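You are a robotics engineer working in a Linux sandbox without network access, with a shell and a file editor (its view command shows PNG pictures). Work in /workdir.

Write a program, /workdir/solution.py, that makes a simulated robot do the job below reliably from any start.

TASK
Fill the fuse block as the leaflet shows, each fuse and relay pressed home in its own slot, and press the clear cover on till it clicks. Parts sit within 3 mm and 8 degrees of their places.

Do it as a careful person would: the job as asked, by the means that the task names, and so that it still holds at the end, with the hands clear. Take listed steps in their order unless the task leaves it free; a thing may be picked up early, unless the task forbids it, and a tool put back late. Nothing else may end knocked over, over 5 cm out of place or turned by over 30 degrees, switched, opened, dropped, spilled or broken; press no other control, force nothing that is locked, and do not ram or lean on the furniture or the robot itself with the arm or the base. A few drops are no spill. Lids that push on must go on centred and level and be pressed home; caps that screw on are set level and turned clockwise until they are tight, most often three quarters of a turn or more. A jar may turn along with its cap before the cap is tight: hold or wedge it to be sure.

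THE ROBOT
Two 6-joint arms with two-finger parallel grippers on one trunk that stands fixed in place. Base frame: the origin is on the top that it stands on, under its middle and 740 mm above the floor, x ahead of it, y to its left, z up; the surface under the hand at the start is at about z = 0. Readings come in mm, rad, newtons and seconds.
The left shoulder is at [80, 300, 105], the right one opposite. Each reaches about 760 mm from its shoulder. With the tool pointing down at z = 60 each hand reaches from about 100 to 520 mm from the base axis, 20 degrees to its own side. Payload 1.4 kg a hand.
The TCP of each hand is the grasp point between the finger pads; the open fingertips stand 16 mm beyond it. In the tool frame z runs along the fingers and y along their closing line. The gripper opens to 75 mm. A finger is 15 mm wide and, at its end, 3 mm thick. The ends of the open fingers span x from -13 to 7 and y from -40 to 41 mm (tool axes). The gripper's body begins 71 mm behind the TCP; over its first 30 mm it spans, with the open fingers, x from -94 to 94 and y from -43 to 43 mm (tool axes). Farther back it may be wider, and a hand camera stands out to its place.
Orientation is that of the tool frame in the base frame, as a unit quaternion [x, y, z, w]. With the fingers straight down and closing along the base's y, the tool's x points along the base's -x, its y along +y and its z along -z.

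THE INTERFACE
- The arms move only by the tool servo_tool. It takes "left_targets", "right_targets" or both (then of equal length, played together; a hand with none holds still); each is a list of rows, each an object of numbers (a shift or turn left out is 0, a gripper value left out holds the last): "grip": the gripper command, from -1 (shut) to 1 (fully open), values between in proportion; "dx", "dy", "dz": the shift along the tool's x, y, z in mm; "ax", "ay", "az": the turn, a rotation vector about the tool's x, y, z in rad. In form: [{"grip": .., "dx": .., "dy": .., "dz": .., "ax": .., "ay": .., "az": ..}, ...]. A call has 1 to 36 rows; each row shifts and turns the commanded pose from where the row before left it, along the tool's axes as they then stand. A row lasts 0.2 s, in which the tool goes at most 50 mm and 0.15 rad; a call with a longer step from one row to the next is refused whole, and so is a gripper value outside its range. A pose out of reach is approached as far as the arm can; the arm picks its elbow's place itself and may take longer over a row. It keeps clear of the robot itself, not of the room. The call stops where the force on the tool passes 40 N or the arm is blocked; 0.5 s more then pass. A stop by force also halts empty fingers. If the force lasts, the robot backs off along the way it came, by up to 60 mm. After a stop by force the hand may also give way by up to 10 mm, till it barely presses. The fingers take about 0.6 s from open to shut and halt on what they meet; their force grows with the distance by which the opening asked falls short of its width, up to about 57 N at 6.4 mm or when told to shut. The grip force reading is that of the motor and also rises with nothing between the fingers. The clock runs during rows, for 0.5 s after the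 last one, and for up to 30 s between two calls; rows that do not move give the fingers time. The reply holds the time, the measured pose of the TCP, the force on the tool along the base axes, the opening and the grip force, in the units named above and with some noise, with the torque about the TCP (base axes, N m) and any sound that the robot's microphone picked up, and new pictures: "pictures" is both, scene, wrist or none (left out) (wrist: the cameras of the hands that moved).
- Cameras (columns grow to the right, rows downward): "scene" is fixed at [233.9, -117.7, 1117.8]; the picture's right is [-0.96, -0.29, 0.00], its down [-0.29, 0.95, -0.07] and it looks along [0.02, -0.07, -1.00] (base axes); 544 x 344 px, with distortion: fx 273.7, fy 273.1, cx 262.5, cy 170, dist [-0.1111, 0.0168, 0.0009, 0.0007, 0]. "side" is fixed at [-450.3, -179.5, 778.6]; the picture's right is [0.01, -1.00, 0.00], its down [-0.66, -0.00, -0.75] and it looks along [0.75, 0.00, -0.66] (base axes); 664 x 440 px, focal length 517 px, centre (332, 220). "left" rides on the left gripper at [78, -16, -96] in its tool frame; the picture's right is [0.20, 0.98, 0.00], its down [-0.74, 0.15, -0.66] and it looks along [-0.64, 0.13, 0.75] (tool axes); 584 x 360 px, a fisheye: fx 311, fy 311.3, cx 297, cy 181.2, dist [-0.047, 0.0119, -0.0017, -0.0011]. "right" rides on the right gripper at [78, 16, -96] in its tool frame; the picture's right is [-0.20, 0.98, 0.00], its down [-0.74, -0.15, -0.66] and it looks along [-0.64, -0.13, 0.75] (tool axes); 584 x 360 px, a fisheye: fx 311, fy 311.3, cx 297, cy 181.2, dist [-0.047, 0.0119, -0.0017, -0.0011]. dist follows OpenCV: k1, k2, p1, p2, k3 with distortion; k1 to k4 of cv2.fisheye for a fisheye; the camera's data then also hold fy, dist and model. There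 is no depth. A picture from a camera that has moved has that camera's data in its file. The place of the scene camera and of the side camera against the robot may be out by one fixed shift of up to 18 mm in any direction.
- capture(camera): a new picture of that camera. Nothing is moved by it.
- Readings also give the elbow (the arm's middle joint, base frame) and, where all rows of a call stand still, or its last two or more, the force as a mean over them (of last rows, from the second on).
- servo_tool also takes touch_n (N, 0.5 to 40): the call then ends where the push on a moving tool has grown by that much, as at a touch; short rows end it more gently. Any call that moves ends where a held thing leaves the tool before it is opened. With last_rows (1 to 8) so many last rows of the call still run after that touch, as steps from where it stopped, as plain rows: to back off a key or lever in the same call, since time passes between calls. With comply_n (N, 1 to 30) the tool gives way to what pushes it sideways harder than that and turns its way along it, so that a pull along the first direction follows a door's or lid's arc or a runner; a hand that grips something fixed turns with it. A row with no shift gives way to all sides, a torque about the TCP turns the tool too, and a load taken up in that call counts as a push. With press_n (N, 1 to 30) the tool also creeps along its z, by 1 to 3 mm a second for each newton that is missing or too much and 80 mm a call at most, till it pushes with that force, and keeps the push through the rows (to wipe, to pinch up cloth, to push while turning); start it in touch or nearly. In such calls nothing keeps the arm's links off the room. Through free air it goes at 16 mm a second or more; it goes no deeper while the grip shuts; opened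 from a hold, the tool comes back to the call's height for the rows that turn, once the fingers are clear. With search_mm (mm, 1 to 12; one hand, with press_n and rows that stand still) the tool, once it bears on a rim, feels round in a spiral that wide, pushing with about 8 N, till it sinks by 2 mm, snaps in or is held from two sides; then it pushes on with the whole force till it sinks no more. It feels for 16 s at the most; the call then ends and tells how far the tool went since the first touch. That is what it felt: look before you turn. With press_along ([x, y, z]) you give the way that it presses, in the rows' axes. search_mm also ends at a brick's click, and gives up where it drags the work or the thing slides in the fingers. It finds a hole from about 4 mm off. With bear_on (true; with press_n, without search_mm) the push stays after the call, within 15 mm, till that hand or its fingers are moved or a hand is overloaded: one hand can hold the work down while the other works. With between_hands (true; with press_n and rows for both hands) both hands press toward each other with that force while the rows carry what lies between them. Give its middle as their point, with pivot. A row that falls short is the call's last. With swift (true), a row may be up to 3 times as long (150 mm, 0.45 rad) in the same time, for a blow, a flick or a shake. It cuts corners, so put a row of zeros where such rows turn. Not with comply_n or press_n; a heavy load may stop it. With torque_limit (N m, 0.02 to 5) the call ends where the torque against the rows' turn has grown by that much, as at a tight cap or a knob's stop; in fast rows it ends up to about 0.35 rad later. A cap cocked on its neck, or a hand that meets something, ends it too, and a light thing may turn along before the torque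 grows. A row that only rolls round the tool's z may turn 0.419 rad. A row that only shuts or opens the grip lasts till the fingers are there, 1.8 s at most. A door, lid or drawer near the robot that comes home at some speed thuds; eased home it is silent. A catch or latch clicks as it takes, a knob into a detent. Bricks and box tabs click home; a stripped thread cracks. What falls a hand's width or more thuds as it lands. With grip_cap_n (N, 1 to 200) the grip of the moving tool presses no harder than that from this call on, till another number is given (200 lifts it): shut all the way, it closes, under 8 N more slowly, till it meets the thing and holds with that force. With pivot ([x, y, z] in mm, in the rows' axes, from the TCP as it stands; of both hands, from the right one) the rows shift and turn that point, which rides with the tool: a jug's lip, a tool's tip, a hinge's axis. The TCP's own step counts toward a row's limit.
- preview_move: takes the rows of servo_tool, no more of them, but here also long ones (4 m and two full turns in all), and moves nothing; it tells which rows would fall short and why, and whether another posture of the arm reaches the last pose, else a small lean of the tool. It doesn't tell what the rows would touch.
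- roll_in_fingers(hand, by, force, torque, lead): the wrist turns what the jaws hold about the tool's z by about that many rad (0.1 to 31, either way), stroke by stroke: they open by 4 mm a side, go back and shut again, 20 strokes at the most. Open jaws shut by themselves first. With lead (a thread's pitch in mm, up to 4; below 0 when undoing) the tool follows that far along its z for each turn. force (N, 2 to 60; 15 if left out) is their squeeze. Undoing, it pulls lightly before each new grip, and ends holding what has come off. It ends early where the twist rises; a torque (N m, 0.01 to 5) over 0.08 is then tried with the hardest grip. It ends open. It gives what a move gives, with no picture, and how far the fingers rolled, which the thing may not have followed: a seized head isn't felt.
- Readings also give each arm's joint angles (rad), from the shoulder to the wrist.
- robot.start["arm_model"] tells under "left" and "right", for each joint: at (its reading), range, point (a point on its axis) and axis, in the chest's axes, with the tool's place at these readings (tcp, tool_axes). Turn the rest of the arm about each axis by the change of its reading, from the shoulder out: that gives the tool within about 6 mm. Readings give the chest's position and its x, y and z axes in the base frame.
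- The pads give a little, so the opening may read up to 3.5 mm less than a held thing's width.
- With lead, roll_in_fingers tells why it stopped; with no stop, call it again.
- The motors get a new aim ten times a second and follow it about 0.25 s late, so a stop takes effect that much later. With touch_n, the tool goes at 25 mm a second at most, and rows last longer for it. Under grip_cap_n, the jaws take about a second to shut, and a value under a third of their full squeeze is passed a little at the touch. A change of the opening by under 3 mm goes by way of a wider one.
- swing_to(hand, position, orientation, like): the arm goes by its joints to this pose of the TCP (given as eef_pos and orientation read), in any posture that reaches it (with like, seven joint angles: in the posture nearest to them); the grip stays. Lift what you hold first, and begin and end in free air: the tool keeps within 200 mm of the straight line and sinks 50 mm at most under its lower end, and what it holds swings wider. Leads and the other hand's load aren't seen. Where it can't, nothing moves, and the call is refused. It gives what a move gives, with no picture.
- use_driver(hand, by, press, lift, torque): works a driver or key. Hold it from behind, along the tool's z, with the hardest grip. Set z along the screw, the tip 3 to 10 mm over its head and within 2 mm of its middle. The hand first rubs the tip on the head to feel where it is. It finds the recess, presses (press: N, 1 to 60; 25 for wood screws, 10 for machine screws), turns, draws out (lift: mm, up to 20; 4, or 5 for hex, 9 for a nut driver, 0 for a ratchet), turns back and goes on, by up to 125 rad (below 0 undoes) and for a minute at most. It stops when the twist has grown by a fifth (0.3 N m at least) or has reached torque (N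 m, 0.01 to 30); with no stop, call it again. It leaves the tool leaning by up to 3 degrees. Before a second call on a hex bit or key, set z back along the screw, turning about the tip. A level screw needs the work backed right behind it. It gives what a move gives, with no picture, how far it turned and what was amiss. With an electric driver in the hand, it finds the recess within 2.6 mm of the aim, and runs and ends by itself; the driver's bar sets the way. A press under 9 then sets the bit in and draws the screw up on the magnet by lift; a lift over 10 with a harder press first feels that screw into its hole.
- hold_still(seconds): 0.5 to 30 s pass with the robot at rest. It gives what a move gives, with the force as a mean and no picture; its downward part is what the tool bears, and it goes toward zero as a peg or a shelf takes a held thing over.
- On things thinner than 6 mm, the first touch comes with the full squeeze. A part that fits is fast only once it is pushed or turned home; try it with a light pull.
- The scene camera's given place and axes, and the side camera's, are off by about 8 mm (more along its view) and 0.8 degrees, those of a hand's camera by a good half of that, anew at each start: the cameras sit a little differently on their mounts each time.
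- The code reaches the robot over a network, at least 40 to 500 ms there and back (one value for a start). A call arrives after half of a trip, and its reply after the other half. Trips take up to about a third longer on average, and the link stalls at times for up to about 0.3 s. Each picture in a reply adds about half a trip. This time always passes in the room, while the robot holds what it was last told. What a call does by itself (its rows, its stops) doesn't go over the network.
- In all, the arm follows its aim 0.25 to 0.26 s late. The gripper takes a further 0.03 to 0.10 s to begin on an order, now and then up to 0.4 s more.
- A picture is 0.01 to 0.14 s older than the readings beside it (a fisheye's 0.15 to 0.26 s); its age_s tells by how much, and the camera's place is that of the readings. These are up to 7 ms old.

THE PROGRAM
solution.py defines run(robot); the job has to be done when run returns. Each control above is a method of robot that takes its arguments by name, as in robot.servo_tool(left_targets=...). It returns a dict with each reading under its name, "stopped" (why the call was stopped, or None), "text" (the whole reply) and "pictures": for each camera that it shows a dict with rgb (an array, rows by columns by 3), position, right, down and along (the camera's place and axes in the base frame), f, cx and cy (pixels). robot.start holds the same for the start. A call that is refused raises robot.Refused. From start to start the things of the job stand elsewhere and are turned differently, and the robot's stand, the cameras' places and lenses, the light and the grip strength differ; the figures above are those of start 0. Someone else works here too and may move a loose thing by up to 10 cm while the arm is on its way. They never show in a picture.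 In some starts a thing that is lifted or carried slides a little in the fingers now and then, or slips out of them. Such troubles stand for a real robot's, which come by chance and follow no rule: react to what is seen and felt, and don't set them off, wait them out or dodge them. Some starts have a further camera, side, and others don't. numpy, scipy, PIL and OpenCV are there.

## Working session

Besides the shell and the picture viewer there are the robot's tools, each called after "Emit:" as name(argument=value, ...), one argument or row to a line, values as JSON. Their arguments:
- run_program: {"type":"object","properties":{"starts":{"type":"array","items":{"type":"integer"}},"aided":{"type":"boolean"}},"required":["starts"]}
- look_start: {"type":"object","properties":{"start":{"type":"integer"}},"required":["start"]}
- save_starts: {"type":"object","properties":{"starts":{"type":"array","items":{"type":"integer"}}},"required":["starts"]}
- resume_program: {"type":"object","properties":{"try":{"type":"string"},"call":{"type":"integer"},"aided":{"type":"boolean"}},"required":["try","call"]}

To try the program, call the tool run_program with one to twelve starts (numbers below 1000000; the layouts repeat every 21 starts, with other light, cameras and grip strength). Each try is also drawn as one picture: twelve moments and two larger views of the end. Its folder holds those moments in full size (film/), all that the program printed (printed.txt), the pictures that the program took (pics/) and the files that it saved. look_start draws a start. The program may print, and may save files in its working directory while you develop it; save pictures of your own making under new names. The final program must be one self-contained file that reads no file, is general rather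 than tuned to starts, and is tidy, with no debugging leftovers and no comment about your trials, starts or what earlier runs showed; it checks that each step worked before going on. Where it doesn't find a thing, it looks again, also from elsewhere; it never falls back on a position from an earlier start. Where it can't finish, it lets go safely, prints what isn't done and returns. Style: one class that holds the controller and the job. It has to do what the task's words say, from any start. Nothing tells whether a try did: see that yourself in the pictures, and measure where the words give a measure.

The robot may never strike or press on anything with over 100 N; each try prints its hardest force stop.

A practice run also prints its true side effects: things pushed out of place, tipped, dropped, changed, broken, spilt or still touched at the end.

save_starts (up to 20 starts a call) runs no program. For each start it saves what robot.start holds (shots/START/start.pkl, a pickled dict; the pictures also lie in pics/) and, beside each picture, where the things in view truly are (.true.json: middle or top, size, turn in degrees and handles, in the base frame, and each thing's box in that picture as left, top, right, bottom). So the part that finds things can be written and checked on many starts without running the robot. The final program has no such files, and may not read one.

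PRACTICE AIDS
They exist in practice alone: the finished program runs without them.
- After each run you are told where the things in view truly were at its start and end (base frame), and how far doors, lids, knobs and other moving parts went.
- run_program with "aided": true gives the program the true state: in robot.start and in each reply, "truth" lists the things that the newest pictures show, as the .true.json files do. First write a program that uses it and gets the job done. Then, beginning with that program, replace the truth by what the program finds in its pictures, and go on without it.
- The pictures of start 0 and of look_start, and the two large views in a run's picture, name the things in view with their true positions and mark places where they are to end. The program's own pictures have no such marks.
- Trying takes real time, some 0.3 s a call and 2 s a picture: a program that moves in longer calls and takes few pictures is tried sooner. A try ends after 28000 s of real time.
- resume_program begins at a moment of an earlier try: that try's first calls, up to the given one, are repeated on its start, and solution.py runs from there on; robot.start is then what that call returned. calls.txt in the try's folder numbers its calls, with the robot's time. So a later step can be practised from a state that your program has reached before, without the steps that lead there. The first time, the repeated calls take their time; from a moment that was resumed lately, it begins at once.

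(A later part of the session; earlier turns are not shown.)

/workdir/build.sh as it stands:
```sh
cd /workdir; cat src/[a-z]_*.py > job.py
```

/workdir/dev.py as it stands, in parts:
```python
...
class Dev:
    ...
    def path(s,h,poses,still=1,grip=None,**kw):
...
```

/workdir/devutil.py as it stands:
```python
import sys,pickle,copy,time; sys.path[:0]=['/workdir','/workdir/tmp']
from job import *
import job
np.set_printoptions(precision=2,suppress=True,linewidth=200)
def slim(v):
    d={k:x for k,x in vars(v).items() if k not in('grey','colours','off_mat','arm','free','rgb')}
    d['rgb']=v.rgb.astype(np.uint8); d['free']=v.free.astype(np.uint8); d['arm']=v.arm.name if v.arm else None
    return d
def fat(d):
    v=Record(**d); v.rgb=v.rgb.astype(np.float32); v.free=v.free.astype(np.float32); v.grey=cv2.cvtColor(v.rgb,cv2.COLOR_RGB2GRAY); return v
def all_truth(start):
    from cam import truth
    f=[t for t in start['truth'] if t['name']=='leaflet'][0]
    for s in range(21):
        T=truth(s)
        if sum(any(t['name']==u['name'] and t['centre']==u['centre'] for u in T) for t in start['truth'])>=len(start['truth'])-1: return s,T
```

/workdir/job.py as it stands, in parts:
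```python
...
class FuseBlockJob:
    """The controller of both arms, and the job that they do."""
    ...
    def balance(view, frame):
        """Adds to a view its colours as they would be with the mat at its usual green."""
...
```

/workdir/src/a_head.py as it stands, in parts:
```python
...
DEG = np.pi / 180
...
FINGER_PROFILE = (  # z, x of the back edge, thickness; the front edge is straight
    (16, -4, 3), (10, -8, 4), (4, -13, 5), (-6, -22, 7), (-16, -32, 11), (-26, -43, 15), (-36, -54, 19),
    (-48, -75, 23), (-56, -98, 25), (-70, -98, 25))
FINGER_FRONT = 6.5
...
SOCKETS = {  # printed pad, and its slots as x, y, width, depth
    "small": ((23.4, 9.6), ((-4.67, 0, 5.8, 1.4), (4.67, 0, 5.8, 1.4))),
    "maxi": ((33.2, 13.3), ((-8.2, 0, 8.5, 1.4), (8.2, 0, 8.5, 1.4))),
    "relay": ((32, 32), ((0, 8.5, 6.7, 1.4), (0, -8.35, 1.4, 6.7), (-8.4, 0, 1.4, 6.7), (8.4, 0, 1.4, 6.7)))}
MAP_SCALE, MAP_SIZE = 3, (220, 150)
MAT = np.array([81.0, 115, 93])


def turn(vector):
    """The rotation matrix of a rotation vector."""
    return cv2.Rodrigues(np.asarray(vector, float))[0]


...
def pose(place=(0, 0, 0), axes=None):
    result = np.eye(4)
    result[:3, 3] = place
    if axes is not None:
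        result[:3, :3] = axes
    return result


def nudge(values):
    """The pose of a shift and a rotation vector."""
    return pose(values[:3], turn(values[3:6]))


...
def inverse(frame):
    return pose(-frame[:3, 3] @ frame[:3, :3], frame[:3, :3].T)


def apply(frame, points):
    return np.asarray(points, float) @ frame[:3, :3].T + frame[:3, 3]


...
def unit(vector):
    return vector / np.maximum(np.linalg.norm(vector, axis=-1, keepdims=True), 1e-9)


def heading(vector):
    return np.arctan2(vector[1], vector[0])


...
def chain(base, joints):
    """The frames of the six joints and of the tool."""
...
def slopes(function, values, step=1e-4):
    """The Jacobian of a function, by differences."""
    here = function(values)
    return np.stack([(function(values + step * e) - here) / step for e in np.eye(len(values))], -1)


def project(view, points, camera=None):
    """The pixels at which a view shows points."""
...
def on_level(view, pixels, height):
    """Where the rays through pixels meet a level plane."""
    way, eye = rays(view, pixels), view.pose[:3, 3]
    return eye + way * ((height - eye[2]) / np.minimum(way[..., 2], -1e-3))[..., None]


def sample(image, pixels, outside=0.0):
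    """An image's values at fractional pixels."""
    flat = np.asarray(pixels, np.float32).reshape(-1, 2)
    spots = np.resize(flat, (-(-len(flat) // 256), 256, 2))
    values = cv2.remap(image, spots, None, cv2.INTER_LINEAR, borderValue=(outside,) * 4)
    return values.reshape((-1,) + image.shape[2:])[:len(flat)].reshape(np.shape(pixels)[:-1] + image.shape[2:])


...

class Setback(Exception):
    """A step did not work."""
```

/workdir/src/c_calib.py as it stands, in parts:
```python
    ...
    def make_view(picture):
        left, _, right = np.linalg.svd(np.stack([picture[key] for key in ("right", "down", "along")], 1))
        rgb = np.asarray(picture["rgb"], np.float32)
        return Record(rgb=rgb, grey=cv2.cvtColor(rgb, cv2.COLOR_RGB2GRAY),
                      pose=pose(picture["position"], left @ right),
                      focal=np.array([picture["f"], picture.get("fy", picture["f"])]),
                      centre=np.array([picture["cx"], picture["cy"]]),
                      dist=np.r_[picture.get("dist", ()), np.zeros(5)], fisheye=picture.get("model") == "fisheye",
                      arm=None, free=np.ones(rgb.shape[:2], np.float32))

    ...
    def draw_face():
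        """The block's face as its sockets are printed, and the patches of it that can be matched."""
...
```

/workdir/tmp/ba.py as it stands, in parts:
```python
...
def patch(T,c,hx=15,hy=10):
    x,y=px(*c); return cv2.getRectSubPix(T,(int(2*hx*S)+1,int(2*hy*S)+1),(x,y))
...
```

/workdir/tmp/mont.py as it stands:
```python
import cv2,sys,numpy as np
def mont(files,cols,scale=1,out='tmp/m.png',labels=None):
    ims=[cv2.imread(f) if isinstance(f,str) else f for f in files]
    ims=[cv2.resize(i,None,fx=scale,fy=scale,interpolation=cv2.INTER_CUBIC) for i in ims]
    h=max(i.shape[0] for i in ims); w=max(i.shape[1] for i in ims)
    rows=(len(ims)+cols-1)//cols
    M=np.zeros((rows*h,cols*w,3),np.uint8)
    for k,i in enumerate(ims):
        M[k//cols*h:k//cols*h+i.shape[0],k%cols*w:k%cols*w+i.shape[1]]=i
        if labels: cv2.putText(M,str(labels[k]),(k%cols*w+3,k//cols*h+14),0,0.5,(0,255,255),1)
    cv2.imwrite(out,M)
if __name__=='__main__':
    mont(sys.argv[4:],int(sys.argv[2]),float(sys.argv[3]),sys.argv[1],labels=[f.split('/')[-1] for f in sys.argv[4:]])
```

```bash
cd /workdir && python3 - <<'E'
s=open('src/a_head.py').read()
s=s.replace('''MAT = np.array([81.0, 115, 93])
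''','''MAT = np.array([81.0, 115, 93])

# The parts, in a frame under the middle of the body: x along the width, z toward the top.
BODIES = {"small": (19.1, 5.1, 12.4), "maxi": (29.2, 8.9, 21.6), "relay": (28, 28, 27)}
BLADE_LENGTHS = {"small": 6.6, "maxi": 12.7, "relay": 11}
HUES = {"red": 2, "orange": 23, "yellow": 46, "green": 136, "blue": 219}
''')
s=s.replace('''class Setback(Exception):''','''def make_shape(boxes, spacing=1.5):
    """A thing made of boxes, the first being its body, with points along their edges."""
    boxes, edges = np.array(boxes, float), []
    for index, (low, high) in enumerate(boxes):
        for along, first, second in product(range(3), (0, 1), (0, 1)):
            length = high[along] - low[along] - 2.4
            for place in np.linspace(1.2, 1.2 + length, 2 + int(length / spacing)) if length > 0 else ():
                a, b = (along + 1) % 3, (along + 2) % 3
                point = low + np.eye(3)[along] * place
                point[a], point[b] = boxes[index, first, a], boxes[index, second, b]
                edges.append((point, np.eye(3)[along], np.eye(3)[a] * (2 * first - 1), np.eye(3)[b] * (2 * second - 1),
                              np.full(3, index)))
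    points, ways, first, second, index = np.array(edges).transpose(1, 0, 2)
    keep = (index[:, 0] == 0) | (points[:, 2] != 0)
    return Record(boxes=boxes, points=points[keep], ways=ways[keep], faces=np.stack([first, second], 1)[keep],
                  on_body=index[keep, 0] == 0, middle=boxes[0].mean(0), size=np.ptp(boxes[0], axis=0),
                  corners=np.vstack([corners(*box) for box in boxes]))


def part_shape(kind):
    width, depth, height = BODIES[kind]
    blades = [((x - wide / 2 + 0.3, y - deep / 2 + 0.3, -BLADE_LENGTHS[kind]), (x + wide / 2 - 0.3, y + deep / 2 - 0.3, 0))
              for x, y, wide, deep in SOCKETS[kind][1]]
    return make_shape([((-width / 2, -depth / 2, 0), (width / 2, depth / 2, height))] + blades)


def hidden_by(boxes, points, eye):
    """Which points lie behind one of the boxes, seen from the eye."""
    way = eye - points
    way = np.where(np.abs(way) < 1e-6, 1e-6, way)[:, None]
    low, high = (boxes[:, 0] + 0.05 - points[:, None]) / way, (boxes[:, 1] - 0.05 - points[:, None]) / way
    return (np.maximum(np.minimum(low, high).max(-1), 0) < np.maximum(low, high).min(-1)).any(-1)


def ramp(values, low, high):
    return np.clip((values - low) / (high - low), 0, 1)


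class Setback(Exception):''')
open('src/a_head.py','w').write(s)
E
cat > src/e_fit.py <<'E'
    # ---- Fitting shapes to pictures ----

    @staticmethod
    def paint(view, colour):
        """How much each pixel of a balanced view has a colour, from 0 to 1."""
        if colour not in view.paints:
            hue, saturation, value = cv2.split(cv2.cvtColor(cv2.GaussianBlur(view.colours, (0, 0), 0.6), cv2.COLOR_RGB2HSV))
            if colour in HUES:
                off = np.abs((hue - HUES[colour] + 180) % 360 - 180)
                near = ramp(off, 30, 20) if colour in ("green", "blue") else ramp(off, 14, 9)
                amount = near * ramp(saturation - 8 / (value + 1), 0.38, 0.54)
            elif colour == "black":
                amount = ramp(value, 55, 35) * ramp(view.off_mat, 0.08, 0.2)
            else:
                amount = ramp(view.off_mat, 0.1, 0.24) * ramp(saturation, 0.4, 0.3) * ramp(value, 25, 45)
            view.paints[colour] = amount.astype(np.float32)
        return view.paints[colour]

    def in_sight(self, view, points):
        """Which points are in the picture and not behind the gripper."""
        pixels = project(view, points)
        inside = ((pixels > 4) & (pixels < np.array(view.grey.shape[::-1]) - 5)).all(-1)
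        if view.arm is None or not len(points):
            return inside
        eye = (view.arm.mount @ nudge(view.arm.mount_error))
        local = apply(eye @ inverse(view.pose), points)
        levels = np.r_[np.arange(17.0, -30, -1.5), np.arange(-30, -90, -5)]
        share = (levels - local[:, 2:]) / (eye[2, 3] - local[:, 2:] + 1e-9)
        x, y = (local[:, axis, None] + share * (eye[axis, 3] - local[:, axis, None]) for axis in (0, 1))
        z, back, thickness = np.array(FINGER_PROFILE[::-1]).T
        beside = np.abs(y) - view.opening / 2
        finger = (beside > -1) & (beside < np.interp(levels, z, thickness) + 1)
        blocked = (finger | (levels < -55) & (np.abs(y) < 66)) & (share > 0) & (share < 1)
        return inside & ~(blocked & (x < FINGER_FRONT + 1) & (x > np.interp(levels, z, back) - 1)).any(1)

    def outline(self, view, shape, frame, blades=True):
        """The visible points on a shape's outline: their numbers, their pixels and the way outward from these."""
        eye = apply(inverse(frame), view.pose[:3, 3])
        facing = (shape.faces @ eye - (shape.faces * shape.points[:, None]).sum(-1)) > 0
        chosen = np.flatnonzero((facing[:, 0] != facing[:, 1]) & (shape.on_body | blades))
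        chosen = chosen[~hidden_by(shape.boxes, shape.points[chosen], eye)]
        chosen = chosen[self.in_sight(view, apply(frame, shape.points[chosen]))]
        points = shape.points[chosen]
        pixels, along, out = project(view, apply(frame, [points, points + 0.1 * shape.ways[chosen],
                                                         points + 0.1 * shape.faces[chosen].sum(1)]))
        across = unit((along - pixels)[:, ::-1] * (1, -1))
        return chosen, pixels, across * np.sign(((out - pixels) * across).sum(1))[:, None]

    def find_edges(self, view, pixels, outward, reach, colour=None):
        """How far out from each pixel an edge lies, and how clear it is; with a colour, the edge of that colour."""
        steps = np.arange(-reach - 2, reach + 2.1, 0.5)
        spots = pixels[:, None] + outward[:, None] * steps[:, None]
        if colour:
            total = np.cumsum(sample(self.paint(view, colour), spots), 1)
            scores = (2 * total[:, 4:-4] - total[:, :-8] - total[:, 8:]) / 4
        else:
            line = sample(view.colours, spots)
            scores = np.linalg.norm(line[:, 5:-3] - line[:, 3:-5], axis=-1) / 40
        steps, rows = steps[4:-4], np.arange(len(pixels))
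        best = (scores * (1 - 0.4 * (steps / reach) ** 2))[:, 1:-1].argmax(1) + 1
        before, peak, after = (scores[rows, best + i] for i in (-1, 0, 1))
        fraction = np.clip((before - after) / np.minimum(2 * (before - 2 * peak + after), -1e-6), -1, 1)
        return steps[best] + 0.5 * fraction - 0.25 * bool(colour), ramp(peak, 0.12, 0.5) * (np.abs(fraction) < 1)

    def fit_shape(self, views, shape, frame, colour, prior, reaches=(6, 3, 0, 0, 0)):
        """Moves a shape until its outline lies on the edges in the views; gives its pose and its spread.

        prior gives weighted misses for a pose. A reach in pixels seeks the colour's border; 0 seeks any edge close by.
        """
        for reach in reaches:
            rows, misses, weights, owners = [], [], [], []
            for index, view in enumerate(views):
                chosen, pixels, outward = self.outline(view, shape, frame, blades=not reach)
                if not len(chosen):
                    continue
                miss, clear = self.find_edges(view, pixels, outward, reach or 2, colour if reach else None)
                points = shape.points[chosen]
                moved = project(view, apply(frame, points + 0.01 * np.eye(3)[:, None])) - pixels
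                shift = (moved * outward).sum(-1).T / 0.01
                rows.append(np.hstack([shift, np.cross(points, shift)]))
                misses.append(miss)
                weights.append(clear * np.where(shape.on_body[chosen], 1, 0.5))
                owners.append(np.tile(np.arange(len(views)) == index, (len(chosen), 1)))
            if not rows:
                return frame, None
            rows = np.hstack([np.vstack(rows), np.vstack(owners)])
            misses, weights = np.concatenate(misses), np.concatenate(weights)
            pull = slopes(lambda values: prior(frame @ nudge(values)), np.zeros(6))
            base = np.diag(np.r_[np.full(3, 1e-2), np.full(3, 1.0), np.full(len(views), 1 / 0.12 ** 2)])
            base[:6, :6] += pull.T @ pull
            step, scale = np.zeros(6 + len(views)), 0.3 + 0.25 * reach
            for widening in (4, 2, 1, 1):
                trust = weights / (1 + ((misses - rows @ step) / (scale * widening)) ** 2) / (2 * scale) ** 2
                information = base + rows.T @ (rows * trust[:, None])
                step = np.linalg.solve(information, rows.T @ (trust * misses) - np.r_[pull.T @ prior(frame), np.zeros(len(views))])
            frame = frame @ nudge(step)
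        return frame, np.linalg.inv(information)[:6, :6]

    def agreement(self, views, shape, frame):
        """The shares of the body's outline and of the blades' outline that lie on edges in the views."""
        scores, on_body = [np.zeros(0)], [np.zeros(0, bool)]
        for view in views:
            chosen, pixels, outward = self.outline(view, shape, frame)
            if len(chosen):
                miss, clear = self.find_edges(view, pixels, outward, 2)
                scores.append(clear * ramp(np.abs(miss), 1.5, 0.5))
                on_body.append(shape.on_body[chosen])
        scores, on_body = np.concatenate(scores), np.concatenate(on_body)
        return tuple((scores[chosen].sum() + 0.6) / (chosen.sum() + 3) for chosen in (on_body, ~on_body))

    def overlap(self, view, shape, frame, colour):
        """How well the body's silhouette covers a patch of its colour, and no less than that patch."""
        pixels = project(view, apply(frame, shape.corners[:8]))
        low = np.clip(pixels.min(0) - 6, 0, view.grey.shape[::-1]).astype(int)
        high = np.clip(pixels.max(0) + 7, 0, view.grey.shape[::-1]).astype(int)
        window = np.s_[low[1]:high[1], low[0]:high[0]]
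        amount, free = self.paint(view, colour)[window], view.free[window]
        if not amount.size:
            return 0.0
        inside = np.zeros(amount.shape, np.uint8)
        cv2.fillConvexPoly(inside, cv2.convexHull(np.round((pixels - low) * 16).astype(np.int32)), 1, shift=4)
        return float((amount * inside * free).sum() / ((np.maximum(amount, inside) * free).sum() + 10))

E
sed -i 's/arm=None, free=np.ones(rgb.shape\[:2\], np.float32))/arm=None, free=np.ones(rgb.shape[:2], np.float32), paints={})/' src/c_calib.py
sed -i "s/('grey','colours','off_mat','arm','free','rgb')/('grey','colours','off_mat','arm','free','rgb','paints')/; s/v.grey=cv2.cvtColor(v.rgb,cv2.COLOR_RGB2GRAY); return v/v.grey=cv2.cvtColor(v.rgb,cv2.COLOR_RGB2GRAY); v.paints={}; return v/" devutil.py
cat >> devutil.py <<'E'

def offline(L):
    j=FuseBlockJob.__new__(FuseBlockJob); j.arms=L['arms']; j.block=L['block']; j.leaflet=L.get('leaflet'); j.holders=[]; j.parts=[]; j.cover=None
    j.face,j.face_patches=j.draw_face(); j.random=np.random.default_rng(0)
    return j
def wake(j,d):
    v=fat(d); v.arm=next((a for a in j.arms if a.name==d['arm']),None); j.balance(v,j.block); return v
def overlay(j,v,shape,frame,h=40,s=4,centre=None,flip=True):
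    c=project(v,apply(frame,shape.middle) if centre is None else centre).round().astype(int)
    im=cv2.copyMakeBorder(v.rgb.astype(np.uint8)[:,:,::-1],400,400,400,400,0)
    c=np.clip(c,-200,700); im=im[c[1]+400-h:c[1]+400+h,c[0]+400-h:c[0]+400+h]
    im=cv2.resize(im,None,fx=s,fy=s,interpolation=cv2.INTER_CUBIC)
    ch,px,out=j.outline(v,shape,frame)
    for k,p in zip(ch,px): cv2.circle(im,tuple((((p-c+h+0.5)*s-0.5)*16).astype(int)),14,(0,255,255) if shape.on_body[k] else (255,0,255),-1,cv2.LINE_AA,4)
    return im[::-1,::-1].copy() if flip else im
E
sh build.sh
cat > tmp/t_fit.py <<'E'
import sys; sys.path[:0]=['/workdir']
from devutil import *
from mont import mont
ims=[];lab=[];out=[]
for r in ('008_start4','008_start12'):
    L=pickle.load(open(f'runs/{r}/log.pkl','rb')); j=offline(L); S=L['shots']
    for i in range(len(S)-1):
        t=S[i][0]
        if S[i+1][0] is not t and S[i+1][0]!=t: continue
        if 'holder' in t['name'] or 'cover' in t['name'] or (r=='008_start4' and (S[i][1]['arm']=='left' or i==6)): continue
        colour,kind=t['name'].split()[:2]; kind={'cube':'relay'}.get(kind,kind); shape=part_shape(kind)
        vs=[wake(j,S[i+k][1]) for k in(0,1)]
        t0=time.time(); c=np.array(t['centre'],float); cand=[]
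        # blob centre near truth
        v=vs[0]; m=(j.paint(v,colour)*v.free>0.5).astype(np.uint8); n,lb,st,ce=cv2.connectedComponentsWithStats(m)
        p=project(v,c); k=min([k for k in range(1,n) if st[k,4]>100],key=lambda k:np.linalg.norm(ce[k]-p))
        z0=c[2]-(shape.size[2]+BLADE_LENGTHS[kind] if t['tilt']==0 else shape.size[1])/2
        for lying in(0,1):
            mid=on_level(v,ce[k],z0+(shape.size[1]/2 if lying else BLADE_LENGTHS[kind]+shape.size[2]/2)) if kind!='relay' else on_level(v,p,z0+(14 if lying else 24.5))
            for yaw in np.arange(0,360 if lying else 180,15)*DEG:
                R=turn(Z*yaw)@turn(X*lying*np.pi/2); f=pose(mid-R@shape.middle,R)
                cand.append((sum(j.overlap(w,shape,f,colour) for w in vs),f))
        cand.sort(key=lambda x:-x[0]); res=[]
        for sc,f in cand[:10]:
            prior=lambda g,f=f: np.r_[(g[2,:3]-f[2,:3])/0.15,(g[2,3]-f[2,3])/5]
            g,sp=j.fit_shape(vs,shape,f,colour,prior)
            a=j.agreement(vs,shape,g); o=np.mean([j.overlap(w,shape,g,colour) for w in vs])
            res.append((a[0]+0.5*a[1]+o,a,o,g,sp))
        res.sort(key=lambda x:-x[0]); sc,a,o,g,sp=res[0]
        mid=apply(g,(0,0,(shape.size[2]-BLADE_LENGTHS[kind])/2))
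        print(r[9:],i,t['name'],c,t['yaw'],t['tilt'],'->',mid,round(heading(g[:,0])/DEG),g[2,:3],np.round(a,2),round(o,2),np.sqrt(np.diag(sp))[:3],np.sqrt(np.diag(sp))[3:]/DEG,round(time.time()-t0,1))
        out.append((r,i,kind,colour,g))
        for w in vs: ims.append(overlay(j,w,shape,g,*{'small':(32,3.75),'maxi':(48,2.5),'relay':(60,2)}[kind])); lab.append(f'{r[9:]}/{i}')
mont(ims,8,0.85,'tmp/m.png',lab); pickle.dump(out,open('tmp/fits.pkl','wb'))
E
python3 tmp/t_fit.py
```

```text
4 0 red small fuse [398. -67.  10.] -113.0 0 -> [398.27 -65.91  10.68] 71 [ 0.04 -0.01  1.  ] [0.62 0.16] 0.5 [0.21 0.17 0.21] [1.08 1.56 0.84] 0.1
4 2 blue small fuse [364. -59.   3.] 112.0 90 -> [364.49 -57.97   4.07] -68 [-0.03  1.    0.  ] [0.63 0.82] 0.7 [0.1  0.14 0.11] [1.26 0.77 1.23] 0.1
4 4 red small fuse [ 247. -146.    3.] 130.0 90 -> [ 246.72 -144.57    4.83] 128 [ 0.09  1.   -0.03] [0.54 0.77] 0.64 [0.1  0.18 0.09] [1.53 0.62 1.79] 0.1
4 8 green maxi fuse [345. -20.   5.] 166.0 90 -> [344.91 -18.13   9.2 ] 163 [ 0.09  0.99 -0.06] [0.42 0.73] 0.69 [0.09 0.19 0.08] [0.8  0.39 0.98] 0.1
4 10 grey cube relay [ 455. -519.   19.] -38.0 0 -> [ 455.26 -520.87   19.54] 53 [ 0.05 -0.03  1.  ] [0.45 0.19] 0.76 [0.51 0.12 0.27] [0.5  1.59 0.6 ] 0.1
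4 12 grey cube relay [ 458. -472.   14.] -115.0 90 -> [ 463.14 -476.51   14.5 ] -107 [ 0.14  0.99 -0.02] [0.39 0.05] 0.58 [0.18 0.18 0.06] [0.36 0.39 1.25] 0.1
4 20 blue small fuse [ 187. -165.   10.] -68.0 0 -> [ 185.89 -163.83   11.55] 114 [-0.03 -0.    1.  ] [0.69 0.19] 0.62 [0.35 0.09 0.34] [0.69 3.45 0.54] 0.1
12 0 red small fuse [350. -20.  22.] 0.0 0 -> [363.86 -17.88  21.82] 0 [-0.02  0.01  1.  ] [0.6  0.28] 0.46 [0.2  0.14 0.15] [0.97 1.24 0.72] 0.1
12 2 blue small fuse [ 201. -174.   10.] -53.0 0 -> [ 210.44 -168.27   13.81] 129 [ 0.16 -0.05  0.99] [0.7  0.09] 0.6 [0.19 0.09 0.23] [0.72 1.5  0.54] 0.1
12 4 yellow small fuse [ 326. -106.   13.] 50.0 90 -> [ 336.   -102.91   16.74] 51 [-0.03  1.   -0.03] [0.66 0.54] 0.62 [0.12 0.4  0.1 ] [2.12 0.72 2.81] 0.1
12 6 blue small fuse [407. -45.  10.] -121.0 0 -> [419.33 -44.87   8.95] 61 [ 0.05 -0.01  1.  ] [0.56 0.1 ] 0.52 [0.17 0.17 0.16] [1.08 1.2  0.8 ] 0.1
12 8 red small fuse [ 232. -227.   13.] 101.0 90 -> [ 243.49 -224.08   15.68] 101 [ 0.01  1.   -0.05] [0.71 0.84] 0.68 [0.11 0.17 0.15] [1.14 0.8  1.23] 0.1
12 10 orange maxi fuse [412.  22.   5.] -122.0 90 -> [423.51  25.48   9.75] -121 [0.01 1.   0.05] [0.67 0.78] 0.78 [0.08 0.16 0.07] [0.83 0.33 0.74] 0.1
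12 12 green maxi fuse [184. -26.   5.] -11.0 90 -> [193.27 -20.15   9.19] -11 [ 0.04  1.   -0.02] [0.5  0.85] 0.67 [0.08 0.13 0.08] [0.66 0.34 0.76] 0.1
12 14 white cube relay [ 180. -314.   19.] -100.0 0 -> [ 183.75 -312.86   20.16] 81 [-0.05 -0.03  1.  ] [0.3  0.16] 0.64 [0.12 0.33 0.16] [0.9  0.44 0.54] 0.1
12 16 grey cube relay [ 135. -443.   19.] 162.0 0 -> [ 141.4  -443.39   20.45] 72 [ 0.01 -0.01  1.  ] [0.33 0.15] 0.79 [0.12 0.23 0.14] [0.83 0.42 0.45] 0.1
12 18 grey cube relay [ 376. -424.   14.] -73.0 90 -> [ 379.34 -420.86   19.14] 9 [-0.02 -0.02  1.  ] [0.11 0.31] 0.4 [0.39 0.53 0.88] [2.41 1.43 1.28] 0.1
12 26 green maxi fuse [276. 201.   5.] -105.0 90 -> [267.32 213.31   2.17] -105 [ 0.09  1.   -0.01] [0.47 0.7 ] 0.67 [0.08 0.14 0.1 ] [0.79 0.4  0.95] 0.1
```

View /workdir/tmp/m.png

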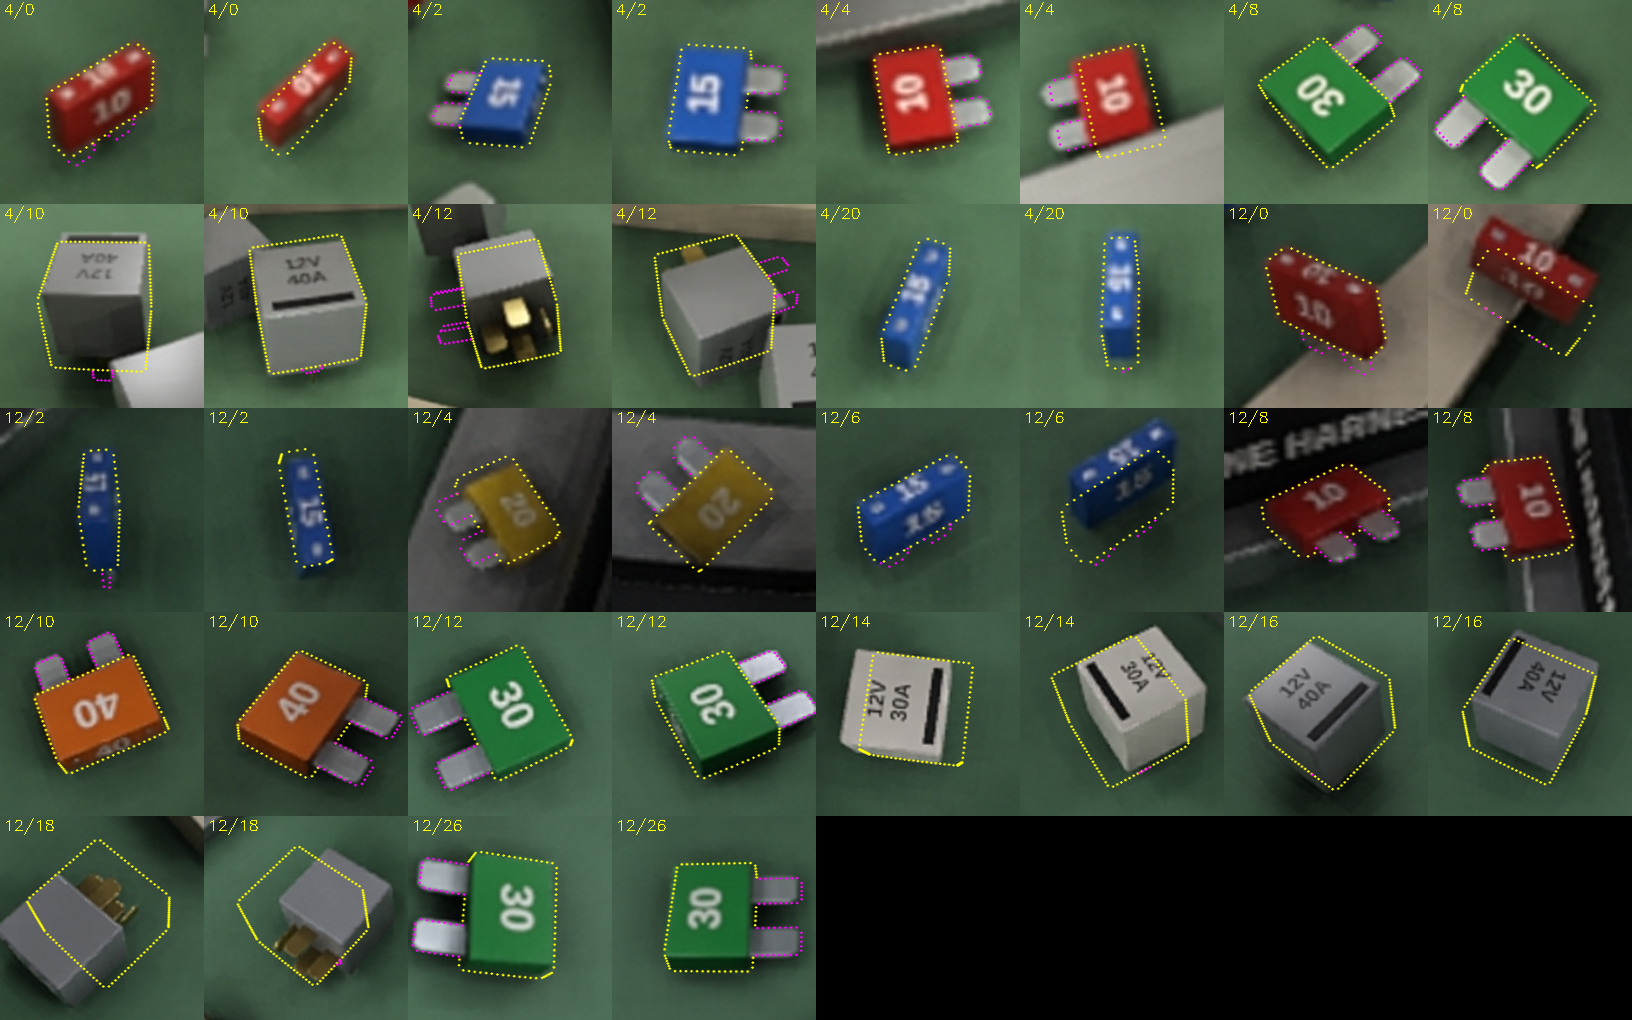

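```bash
cd /workdir && cat > tmp/t_single.py <<'E'
import sys; sys.path[:0]=['/workdir']
from devutil import *
from mont import mont
ims=[];lab=[];out=[]
for r in ('008_start4','008_start12'):
    L=pickle.load(open(f'runs/{r}/log.pkl','rb')); j=offline(L); S=L['shots']
    print([(a.name,a.offsets/DEG,a.mount_error[:3],a.mount_error[3:]/DEG,a.tip_pixels) for a in j.arms])
    for i in range(len(S)):
        t=S[i][0]
        if 'holder' in t['name'] or 'cover' in t['name'] or (r=='008_start4' and (S[i][1]['arm']=='left' or i in(6,7))): continue
        colour,kind=t['name'].split()[:2]; kind={'cube':'relay'}.get(kind,kind); shape=part_shape(kind)
        v=wake(j,S[i][1]); c=np.array(t['centre'],float)
        R=turn(Z*t['yaw']*DEG)@turn(X*t['tilt']*DEG); cm=np.array((0,0,(shape.size[2]-BLADE_LENGTHS[kind])/2))
        best=None
        for R in ([R,turn(Z*np.pi)@R] if kind!='relay' or t['tilt']==0 else [turn(Z*a*DEG)@R for a in range(0,360,15)]):
            cand=[pose(c+(dx,dy,0)-R@cm,R) for dx in np.arange(-16,17,2) for dy in np.arange(-16,17,2)]
            f=max(cand,key=lambda f:j.overlap(v,shape,f,colour))
            prior=lambda g,f=f: np.r_[(g[2,:3]-f[2,:3])/0.005,(g[2,3]-f[2,3])/50]
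            g,sp=j.fit_shape([v],shape,f,colour,prior); a=j.agreement([v],shape,g); sc=a[0]+a[1]*.5+j.overlap(v,shape,g,colour)
            if best is None or sc>best[0]: best=(sc,a,g,sp)
        sc,a,g,sp=best; mid=apply(g,cm); px=project(v,mid)
        print(r[9:],i,t['name'][:10],t['tilt'],'level err',on_level(v,px,c[2])[:2]-c[:2],'dist err %.1f +- %.1f'%(np.linalg.norm(mid-v.pose[:3,3])-np.linalg.norm(on_level(v,px,c[2])-v.pose[:3,3]),np.sqrt(np.trace(sp[:3,:3]))),'yaw %.1f'%((heading(g[:,0])/DEG-t['yaw']+90)%180-90),np.round(a,2),(v.joints/DEG).round())
        out.append((r,i,kind,colour,g,px,c,a))
        ims.append(overlay(j,v,shape,g,*{'small':(32,3.75),'maxi':(48,2.5),'relay':(60,2)}[kind])); lab.append(f'{r[9:]}/{i}')
mont(ims,8,0.85,'tmp/m.png',lab); pickle.dump(out,open('tmp/fits.pkl','wb'))
E
python3 tmp/t_single.py
```

```text
[('right', array([ 2.11,  0.14, -0.47,  0.69,  1.19,  3.33]), array([-1.4 , -2.8 ,  0.25]), array([-0.  ,  0.38, -0.12]), [(-1, array([213.15, 162.29])), (1, array([383.91, 133.68]))]), ('left', array([ 3.19, -7.36,  7.68,  2.27,  0.25,  4.77]), array([ 4.  , 10.18, 32.66]), array([ 0.19, -0.42,  1.6 ]), [(1, array([397.03, 118.53])), (-1, array([179.28,  86.31]))])]
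4 0 red small  0 level err [0.65 0.2 ] dist err 7.8 +- 2.3 yaw -0.5 [0.79 0.17] [36. 32. 75. 74. 15. 82.]
4 1 red small  0 level err [-0.27  2.39] dist err 7.5 +- 2.7 yaw -0.1 [0.78 0.2 ] [ 42.  31.  75.  72.  -0. -84.]
4 2 blue small 90 level err [1.74 0.65] dist err 5.1 +- 2.5 yaw 0.1 [0.75 0.79] [47. 20. 92. 64. 23. 86.]
4 3 blue small 90 level err [-0.26  1.08] dist err 2.4 +- 1.9 yaw 0.2 [0.83 0.9 ] [ 44.  31.  77.  74.  -4. -89.]
4 4 red small  90 level err [0.39 0.78] dist err 3.8 +- 2.1 yaw -0.4 [0.87 0.85] [ 31.  -6. 121.  63.   1.  77.]
4 5 red small  90 level err [-2.56  1.72] dist err 7.6 +- 2.7 yaw -0.2 [0.83 0.73] [ 46.   8. 108.  75.  -6. -88.]
4 8 green maxi 90 level err [1.82 0.16] dist err 2.4 +- 1.1 yaw -0.5 [0.6  0.93] [41. 22. 90. 62.  5. 81.]
4 9 green maxi 90 level err [-1.23  2.68] dist err 2.5 +- 1.1 yaw 0.7 [0.69 0.87] [ 58.  34.  75.  73.  10. -74.]
4 10 grey cube  0 level err [-3.14 -5.86] dist err 4.8 +- 0.8 yaw -1.3 [0.57 0.22] [-27.  37.  67.  71.  18.  79.]
4 11 grey cube  0 level err [-0.69 -2.79] dist err 2.6 +- 0.7 yaw 0.6 [0.94 0.25] [-31.  37.  66.  71. -19. -87.]
4 12 grey cube  90 level err [ -3.37 -14.71] dist err 1.4 +- 1.0 yaw -79.0 [0.74 0.11] [-19.  30.  77.  67.  19.  83.]
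4 13 grey cube  90 level err [-0.18 -2.85] dist err 3.1 +- 0.8 yaw -78.1 [0.67 0.72] [-23.  31.  75.  67. -15. -89.]
4 20 blue small 0 level err [-0.67  0.75] dist err 2.7 +- 2.5 yaw 1.2 [0.75 0.2 ] [ 32. -15. 130.  65.  -0.  63.]
4 21 blue small 0 level err [-2.35  3.52] dist err 4.2 +- 3.1 yaw 1.9 [0.73 0.22] [ 54. -14. 128.  66.  -8. -75.]
[('right', array([ 1.63,  0.05, -0.9 , -1.79,  0.11,  1.02]), array([-2.18,  1.79,  3.86]), array([-0.11,  0.47, -0.16]), [(1, array([386.14, 119.65])), (-1, array([212.19, 149.67]))]), ('left', array([ 2.12,  0.78,  0.03,  2.42, -0.22,  4.09]), array([ 6.13, -5.8 ,  1.91]), array([0.48, 0.28, 0.25]), [(-1, array([195.7 , 145.94])), (1, array([367.97, 173.94])), (-1, array([195.56, 146.21]))])]
12 0 red small  0 level err [13.54  2.34] dist err 4.6 +- 2.1 yaw 1.1 [0.83 0.26] [48. 28. 81. 74. 23. 91.]
12 1 red small  0 level err [11.45  6.77] dist err 1.2 +- 1.6 yaw 0.5 [0.87 0.66] [ 54.  27.  84.  68.   4. -81.]
12 2 blue small 0 level err [12.64  2.45] dist err 3.5 +- 3.0 yaw 0.2 [0.84 0.59] [ 54. -19. 133.  70.  22.  97.]
12 3 blue small 0 level err [10.4   5.51] dist err 13.1 +- 4.0 yaw -1.8 [0.62 0.2 ] [ 65. -12. 129.  68.   8. -65.]
12 4 yellow sma 90 level err [11.6   1.18] dist err 12.2 +- 2.6 yaw 2.5 [0.84 0.61] [43. 30. 76. 84. 10. 12.]
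12 5 yellow sma 90 level err [10.79  3.83] dist err 3.4 +- 2.3 yaw 0.9 [0.78 0.85] [ 52.  25.  88.  76.  12. -54.]
12 6 blue small 0 level err [11.91  0.61] dist err 2.5 +- 2.2 yaw 0.4 [0.76 0.14] [34. 39. 64. 82.  9. 88.]
12 7 blue small 0 level err [10.39  5.81] dist err 5.5 +- 2.4 yaw 2.1 [0.66 0.07] [ 37.  37.  67.  78. -12. -90.]
12 8 red small  90 level err [14.07  1.53] dist err 3.0 +- 2.0 yaw -0.2 [0.81 0.88] [ 34. -26. 136.  61.  18.  47.]
12 9 red small  90 level err [13.01  4.99] dist err 10.4 +- 3.1 yaw 1.9 [0.77 0.6 ] [ 50. -30. 137.  65.  12. -49.]
12 10 orange max 90 level err [14.16  2.35] dist err -0.8 +- 1.0 yaw -0.3 [0.92 0.9 ] [38. 36. 69. 68.  2. 80.]
12 11 orange max 90 level err [10.89  7.03] dist err -1.2 +- 0.9 yaw 0.1 [0.81 0.87] [ 43.  52.  41.  84.  -9. -59.]
12 12 green maxi 90 level err [10.25  4.95] dist err 0.9 +- 1.0 yaw -0.1 [0.78 0.92] [ 49.   8. 112.  63.  -9.  74.]
12 13 green maxi 90 level err [6.61 8.73] dist err 5.8 +- 1.5 yaw -0.9 [0.51 0.72] [ 64.   6. 110.  66. -15. -94.]
12 14 white cube 0 level err [8.99 0.08] dist err 3.3 +- 0.8 yaw -0.0 [0.96 0.2 ] [-43. -20. 137.  73. -10.  36.]
12 15 white cube 0 level err [11.53  1.76] dist err 3.1 +- 0.7 yaw 0.5 [0.98 0.2 ] [  1. -30. 137.  73.  -9. -62.]
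12 16 grey cube  0 level err [ 7.93 -2.59] dist err 2.8 +- 0.7 yaw 1.1 [0.65 0.41] [-64. -32. 138.  71.  13.  80.]
12 17 grey cube  0 level err [11.33 -1.61] dist err 1.4 +- 0.7 yaw 0.8 [0.95 0.2 ] [-45. -22. 134.  69.  -1. -67.]
12 18 grey cube  90 level err [11.38 -1.05] dist err 4.0 +- 0.8 yaw -6.9 [0.81 0.59] [-29.  10. 104.  64.   4.  84.]
12 19 grey cube  90 level err [9.92 0.99] dist err 3.8 +- 0.9 yaw -6.8 [0.64 0.48] [-17.  26.  83.  81.  -3. -80.]
12 26 green maxi 90 level err [-7.41 12.85] dist err 6.0 +- 0.9 yaw 1.0 [0.51 0.92] [-36.   9. 109.  72.   5.  76.]
12 27 green maxi 90 level err [-9.7  10.82] dist err 9.0 +- 1.1 yaw 0.7 [0.81 0.84] [-14.   0. 119.  65.   1. -84.]
```

View /workdir/tmp/m.png

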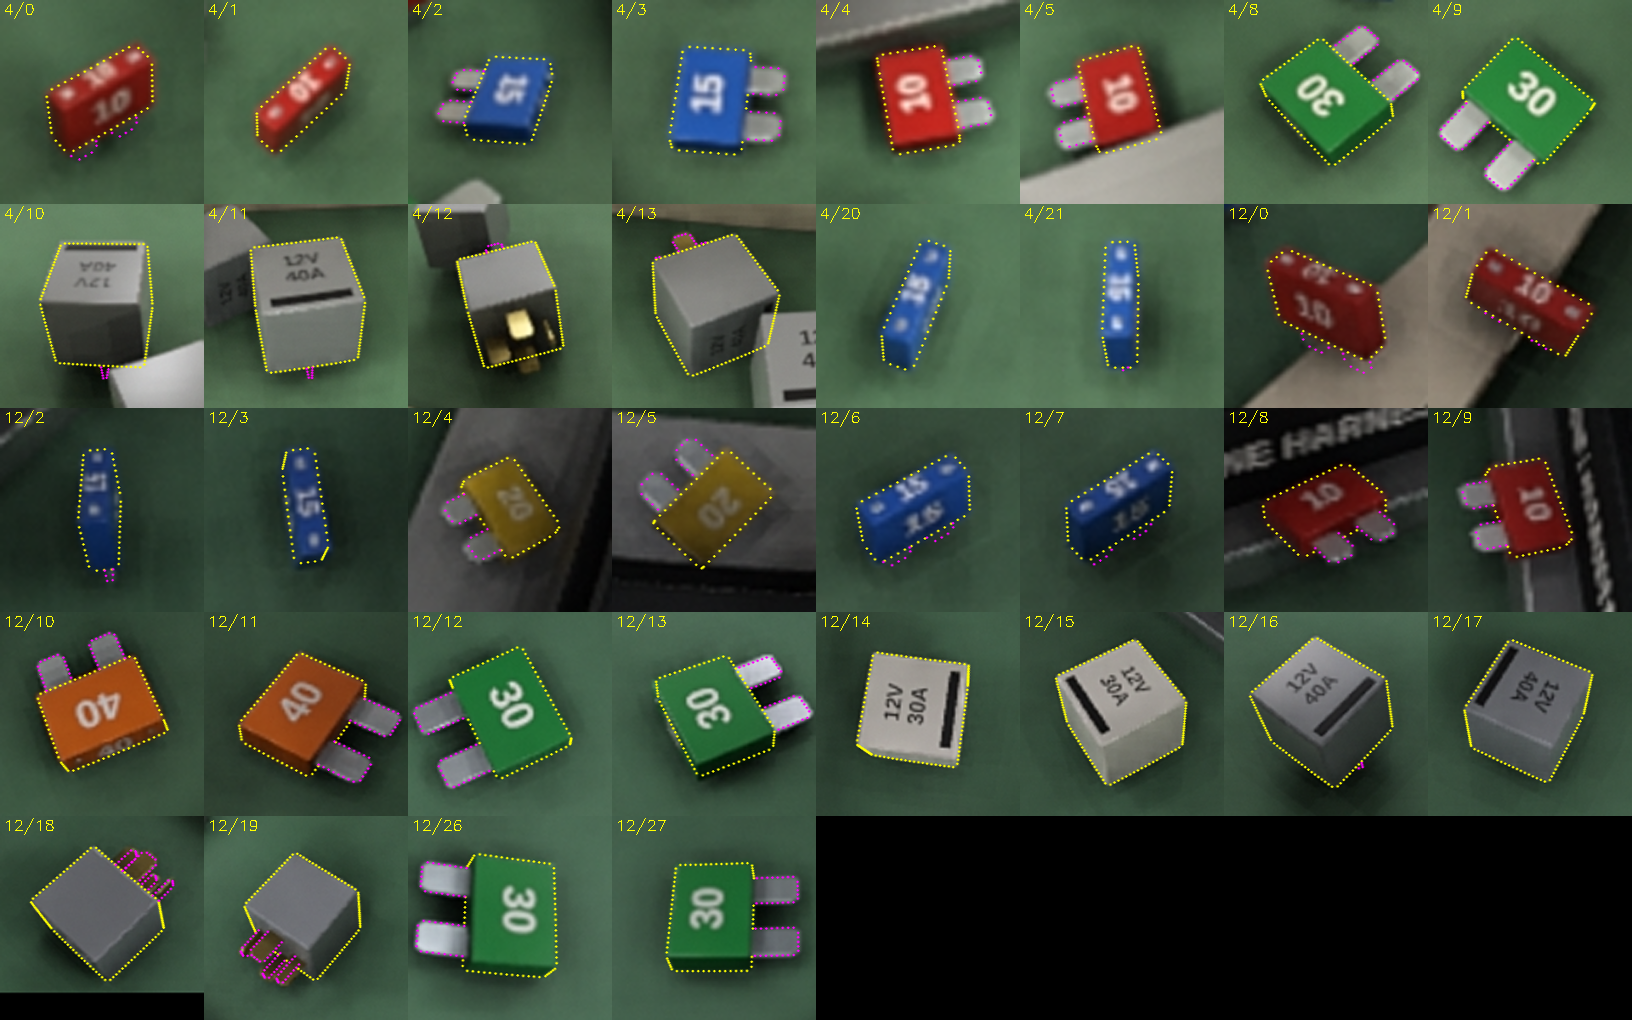

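```bash
cd /workdir && python3 - <<'E'
from devutil import *
for r in ('008_start4','008_start12'):
    L=pickle.load(open(f'runs/{r}/log.pkl','rb')); print([(a.name,a.base,a.mount[:3,3]) for a in L['arms']],L['block'][:3,3])
for s in range(0,40,2):
    st=pickle.load(open(f'shots/{s}/start.pkl','rb')); o=[]
    for n,sign in(('right',1),('left',-1)):
        read=st[n+'_joint angles']; q=np.array([sign * read[0], read[1], read[3], read[4], sign * (read[5] - np.pi / 2), sign * read[6]])
        o+= [np.array(st['arm_model'][n]['point'][0]), np.array(st[n+'_eef_pos'])-chain((0,0,0),q)[-1][:3,3]]
    print(s,*o,st['chest position'])
E
```

```text
[('right', array([  60., -300.,  105.]), array([ 78.41,  16.18, -96.4 ])), ('left', array([ 60., 300., 105.]), array([ 77.74, -17.11, -95.82]))] [ 372.73 -207.84   44.  ]
[('right', array([  60., -300.,  105.]), array([ 78.05,  16.44, -96.67])), ('left', array([ 60., 300., 105.]), array([ 79.24, -16.51, -95.27]))] [ 320.22 -211.11   44.  ]
0 [  60.  -300.   -40.9] [  59.94 -300.18  105.04] [ 60.  300.  -40.9] [ 59.99 300.   105.59] [0.0, -0.2, 105.0]
2 [  60.  -300.   -40.9] [  60.01 -300.27  104.77] [ 60.  300.  -40.9] [ 59.86 300.09 105.39] [0.1, 0.1, 105.1]
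4 [  60.  -300.   -40.9] [  60.12 -300.27  104.61] [ 60.  300.  -40.9] [ 60.1  300.13 104.96] [0.0, -0.1, 105.0]
6 [  60.  -300.   -40.9] [  59.77 -299.96  105.23] [ 60.  300.  -40.9] [ 59.92 300.09 105.03] [0.1, -0.0, 104.9]
8 [  60.  -300.   -40.9] [  59.91 -300.2   105.22] [ 60.  300.  -40.9] [ 60.05 300.01 105.18] [-0.1, -0.1, 105.1]
10 [  60.  -300.   -40.9] [  59.9  -299.85  104.95] [ 60.  300.  -40.9] [ 60.31 299.84 105.38] [0.0, 0.1, 105.2]
12 [  60.  -300.   -40.9] [  60.2  -299.86  105.04] [ 60.  300.  -40.9] [ 60.21 300.17 104.89] [-0.1, 0.0, 105.2]
14 [  60.  -300.   -40.9] [  60.19 -299.96  105.32] [ 60.  300.  -40.9] [ 59.89 299.7  105.45] [-0.0, 0.1, 105.0]
16 [  60.  -300.   -40.9] [  60.25 -300.33  105.36] [ 60.  300.  -40.9] [ 60.15 300.16 104.9 ] [-0.1, -0.1, 105.1]
18 [  60.  -300.   -40.9] [  59.79 -300.07  104.77] [ 60.  300.  -40.9] [ 59.9  299.48 104.85] [0.1, 0.1, 105.0]
20 [  60.  -300.   -40.9] [  59.73 -300.27  105.27] [ 60.  300.  -40.9] [ 60.07 299.62 105.02] [0.0, -0.2, 105.0]
22 [  60.  -300.   -40.9] [  60.11 -300.18  105.12] [ 60.  300.  -40.9] [ 60.07 300.06 105.09] [0.0, 0.1, 104.8]
24 [  60.  -300.   -40.9] [  60.21 -299.97  105.32] [ 60.  300.  -40.9] [ 59.94 299.85 104.79] [0.0, -0.0, 105.0]
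26 [  60.  -300.   -40.9] [  59.89 -300.    104.87] [ 60.  300.  -40.9] [ 59.74 300.2  104.94] [0.1, 0.1, 104.9]
28 [  60.  -300.   -40.9] [  60.1  -300.18  105.01] [ 60.  300.  -40.9] [ 60.26 300.12 105.36] [0.1, -0.0, 104.9]
30 [  60.  -300.   -40.9] [  59.57 -300.19  104.72] [ 60.  300.  -40.9] [ 59.95 299.73 105.48] [-0.1, -0.0, 104.9]
32 [  60.  -300.   -40.9] [  59.71 -300.19  105.02] [ 60.  300.  -40.9] [ 59.68 299.74 105.01] [0.0, -0.0, 105.0]
34 [  60.  -300.   -40.9] [  59.74 -299.86  104.99] [ 60.  300.  -40.9] [ 60.19 299.48 105.17] [-0.1, 0.1, 104.9]
36 [  60.  -300.   -40.9] [  60.29 -300.18  105.32] [ 60.  300.  -40.9] [ 59.93 300.25 105.11] [-0.1, 0.0, 104.8]
38 [  60.  -300.   -40.9] [  60.11 -300.06  105.32] [ 60.  300.  -40.9] [ 60.25 299.86 105.14] [-0.0, -0.2, 104.8]
```

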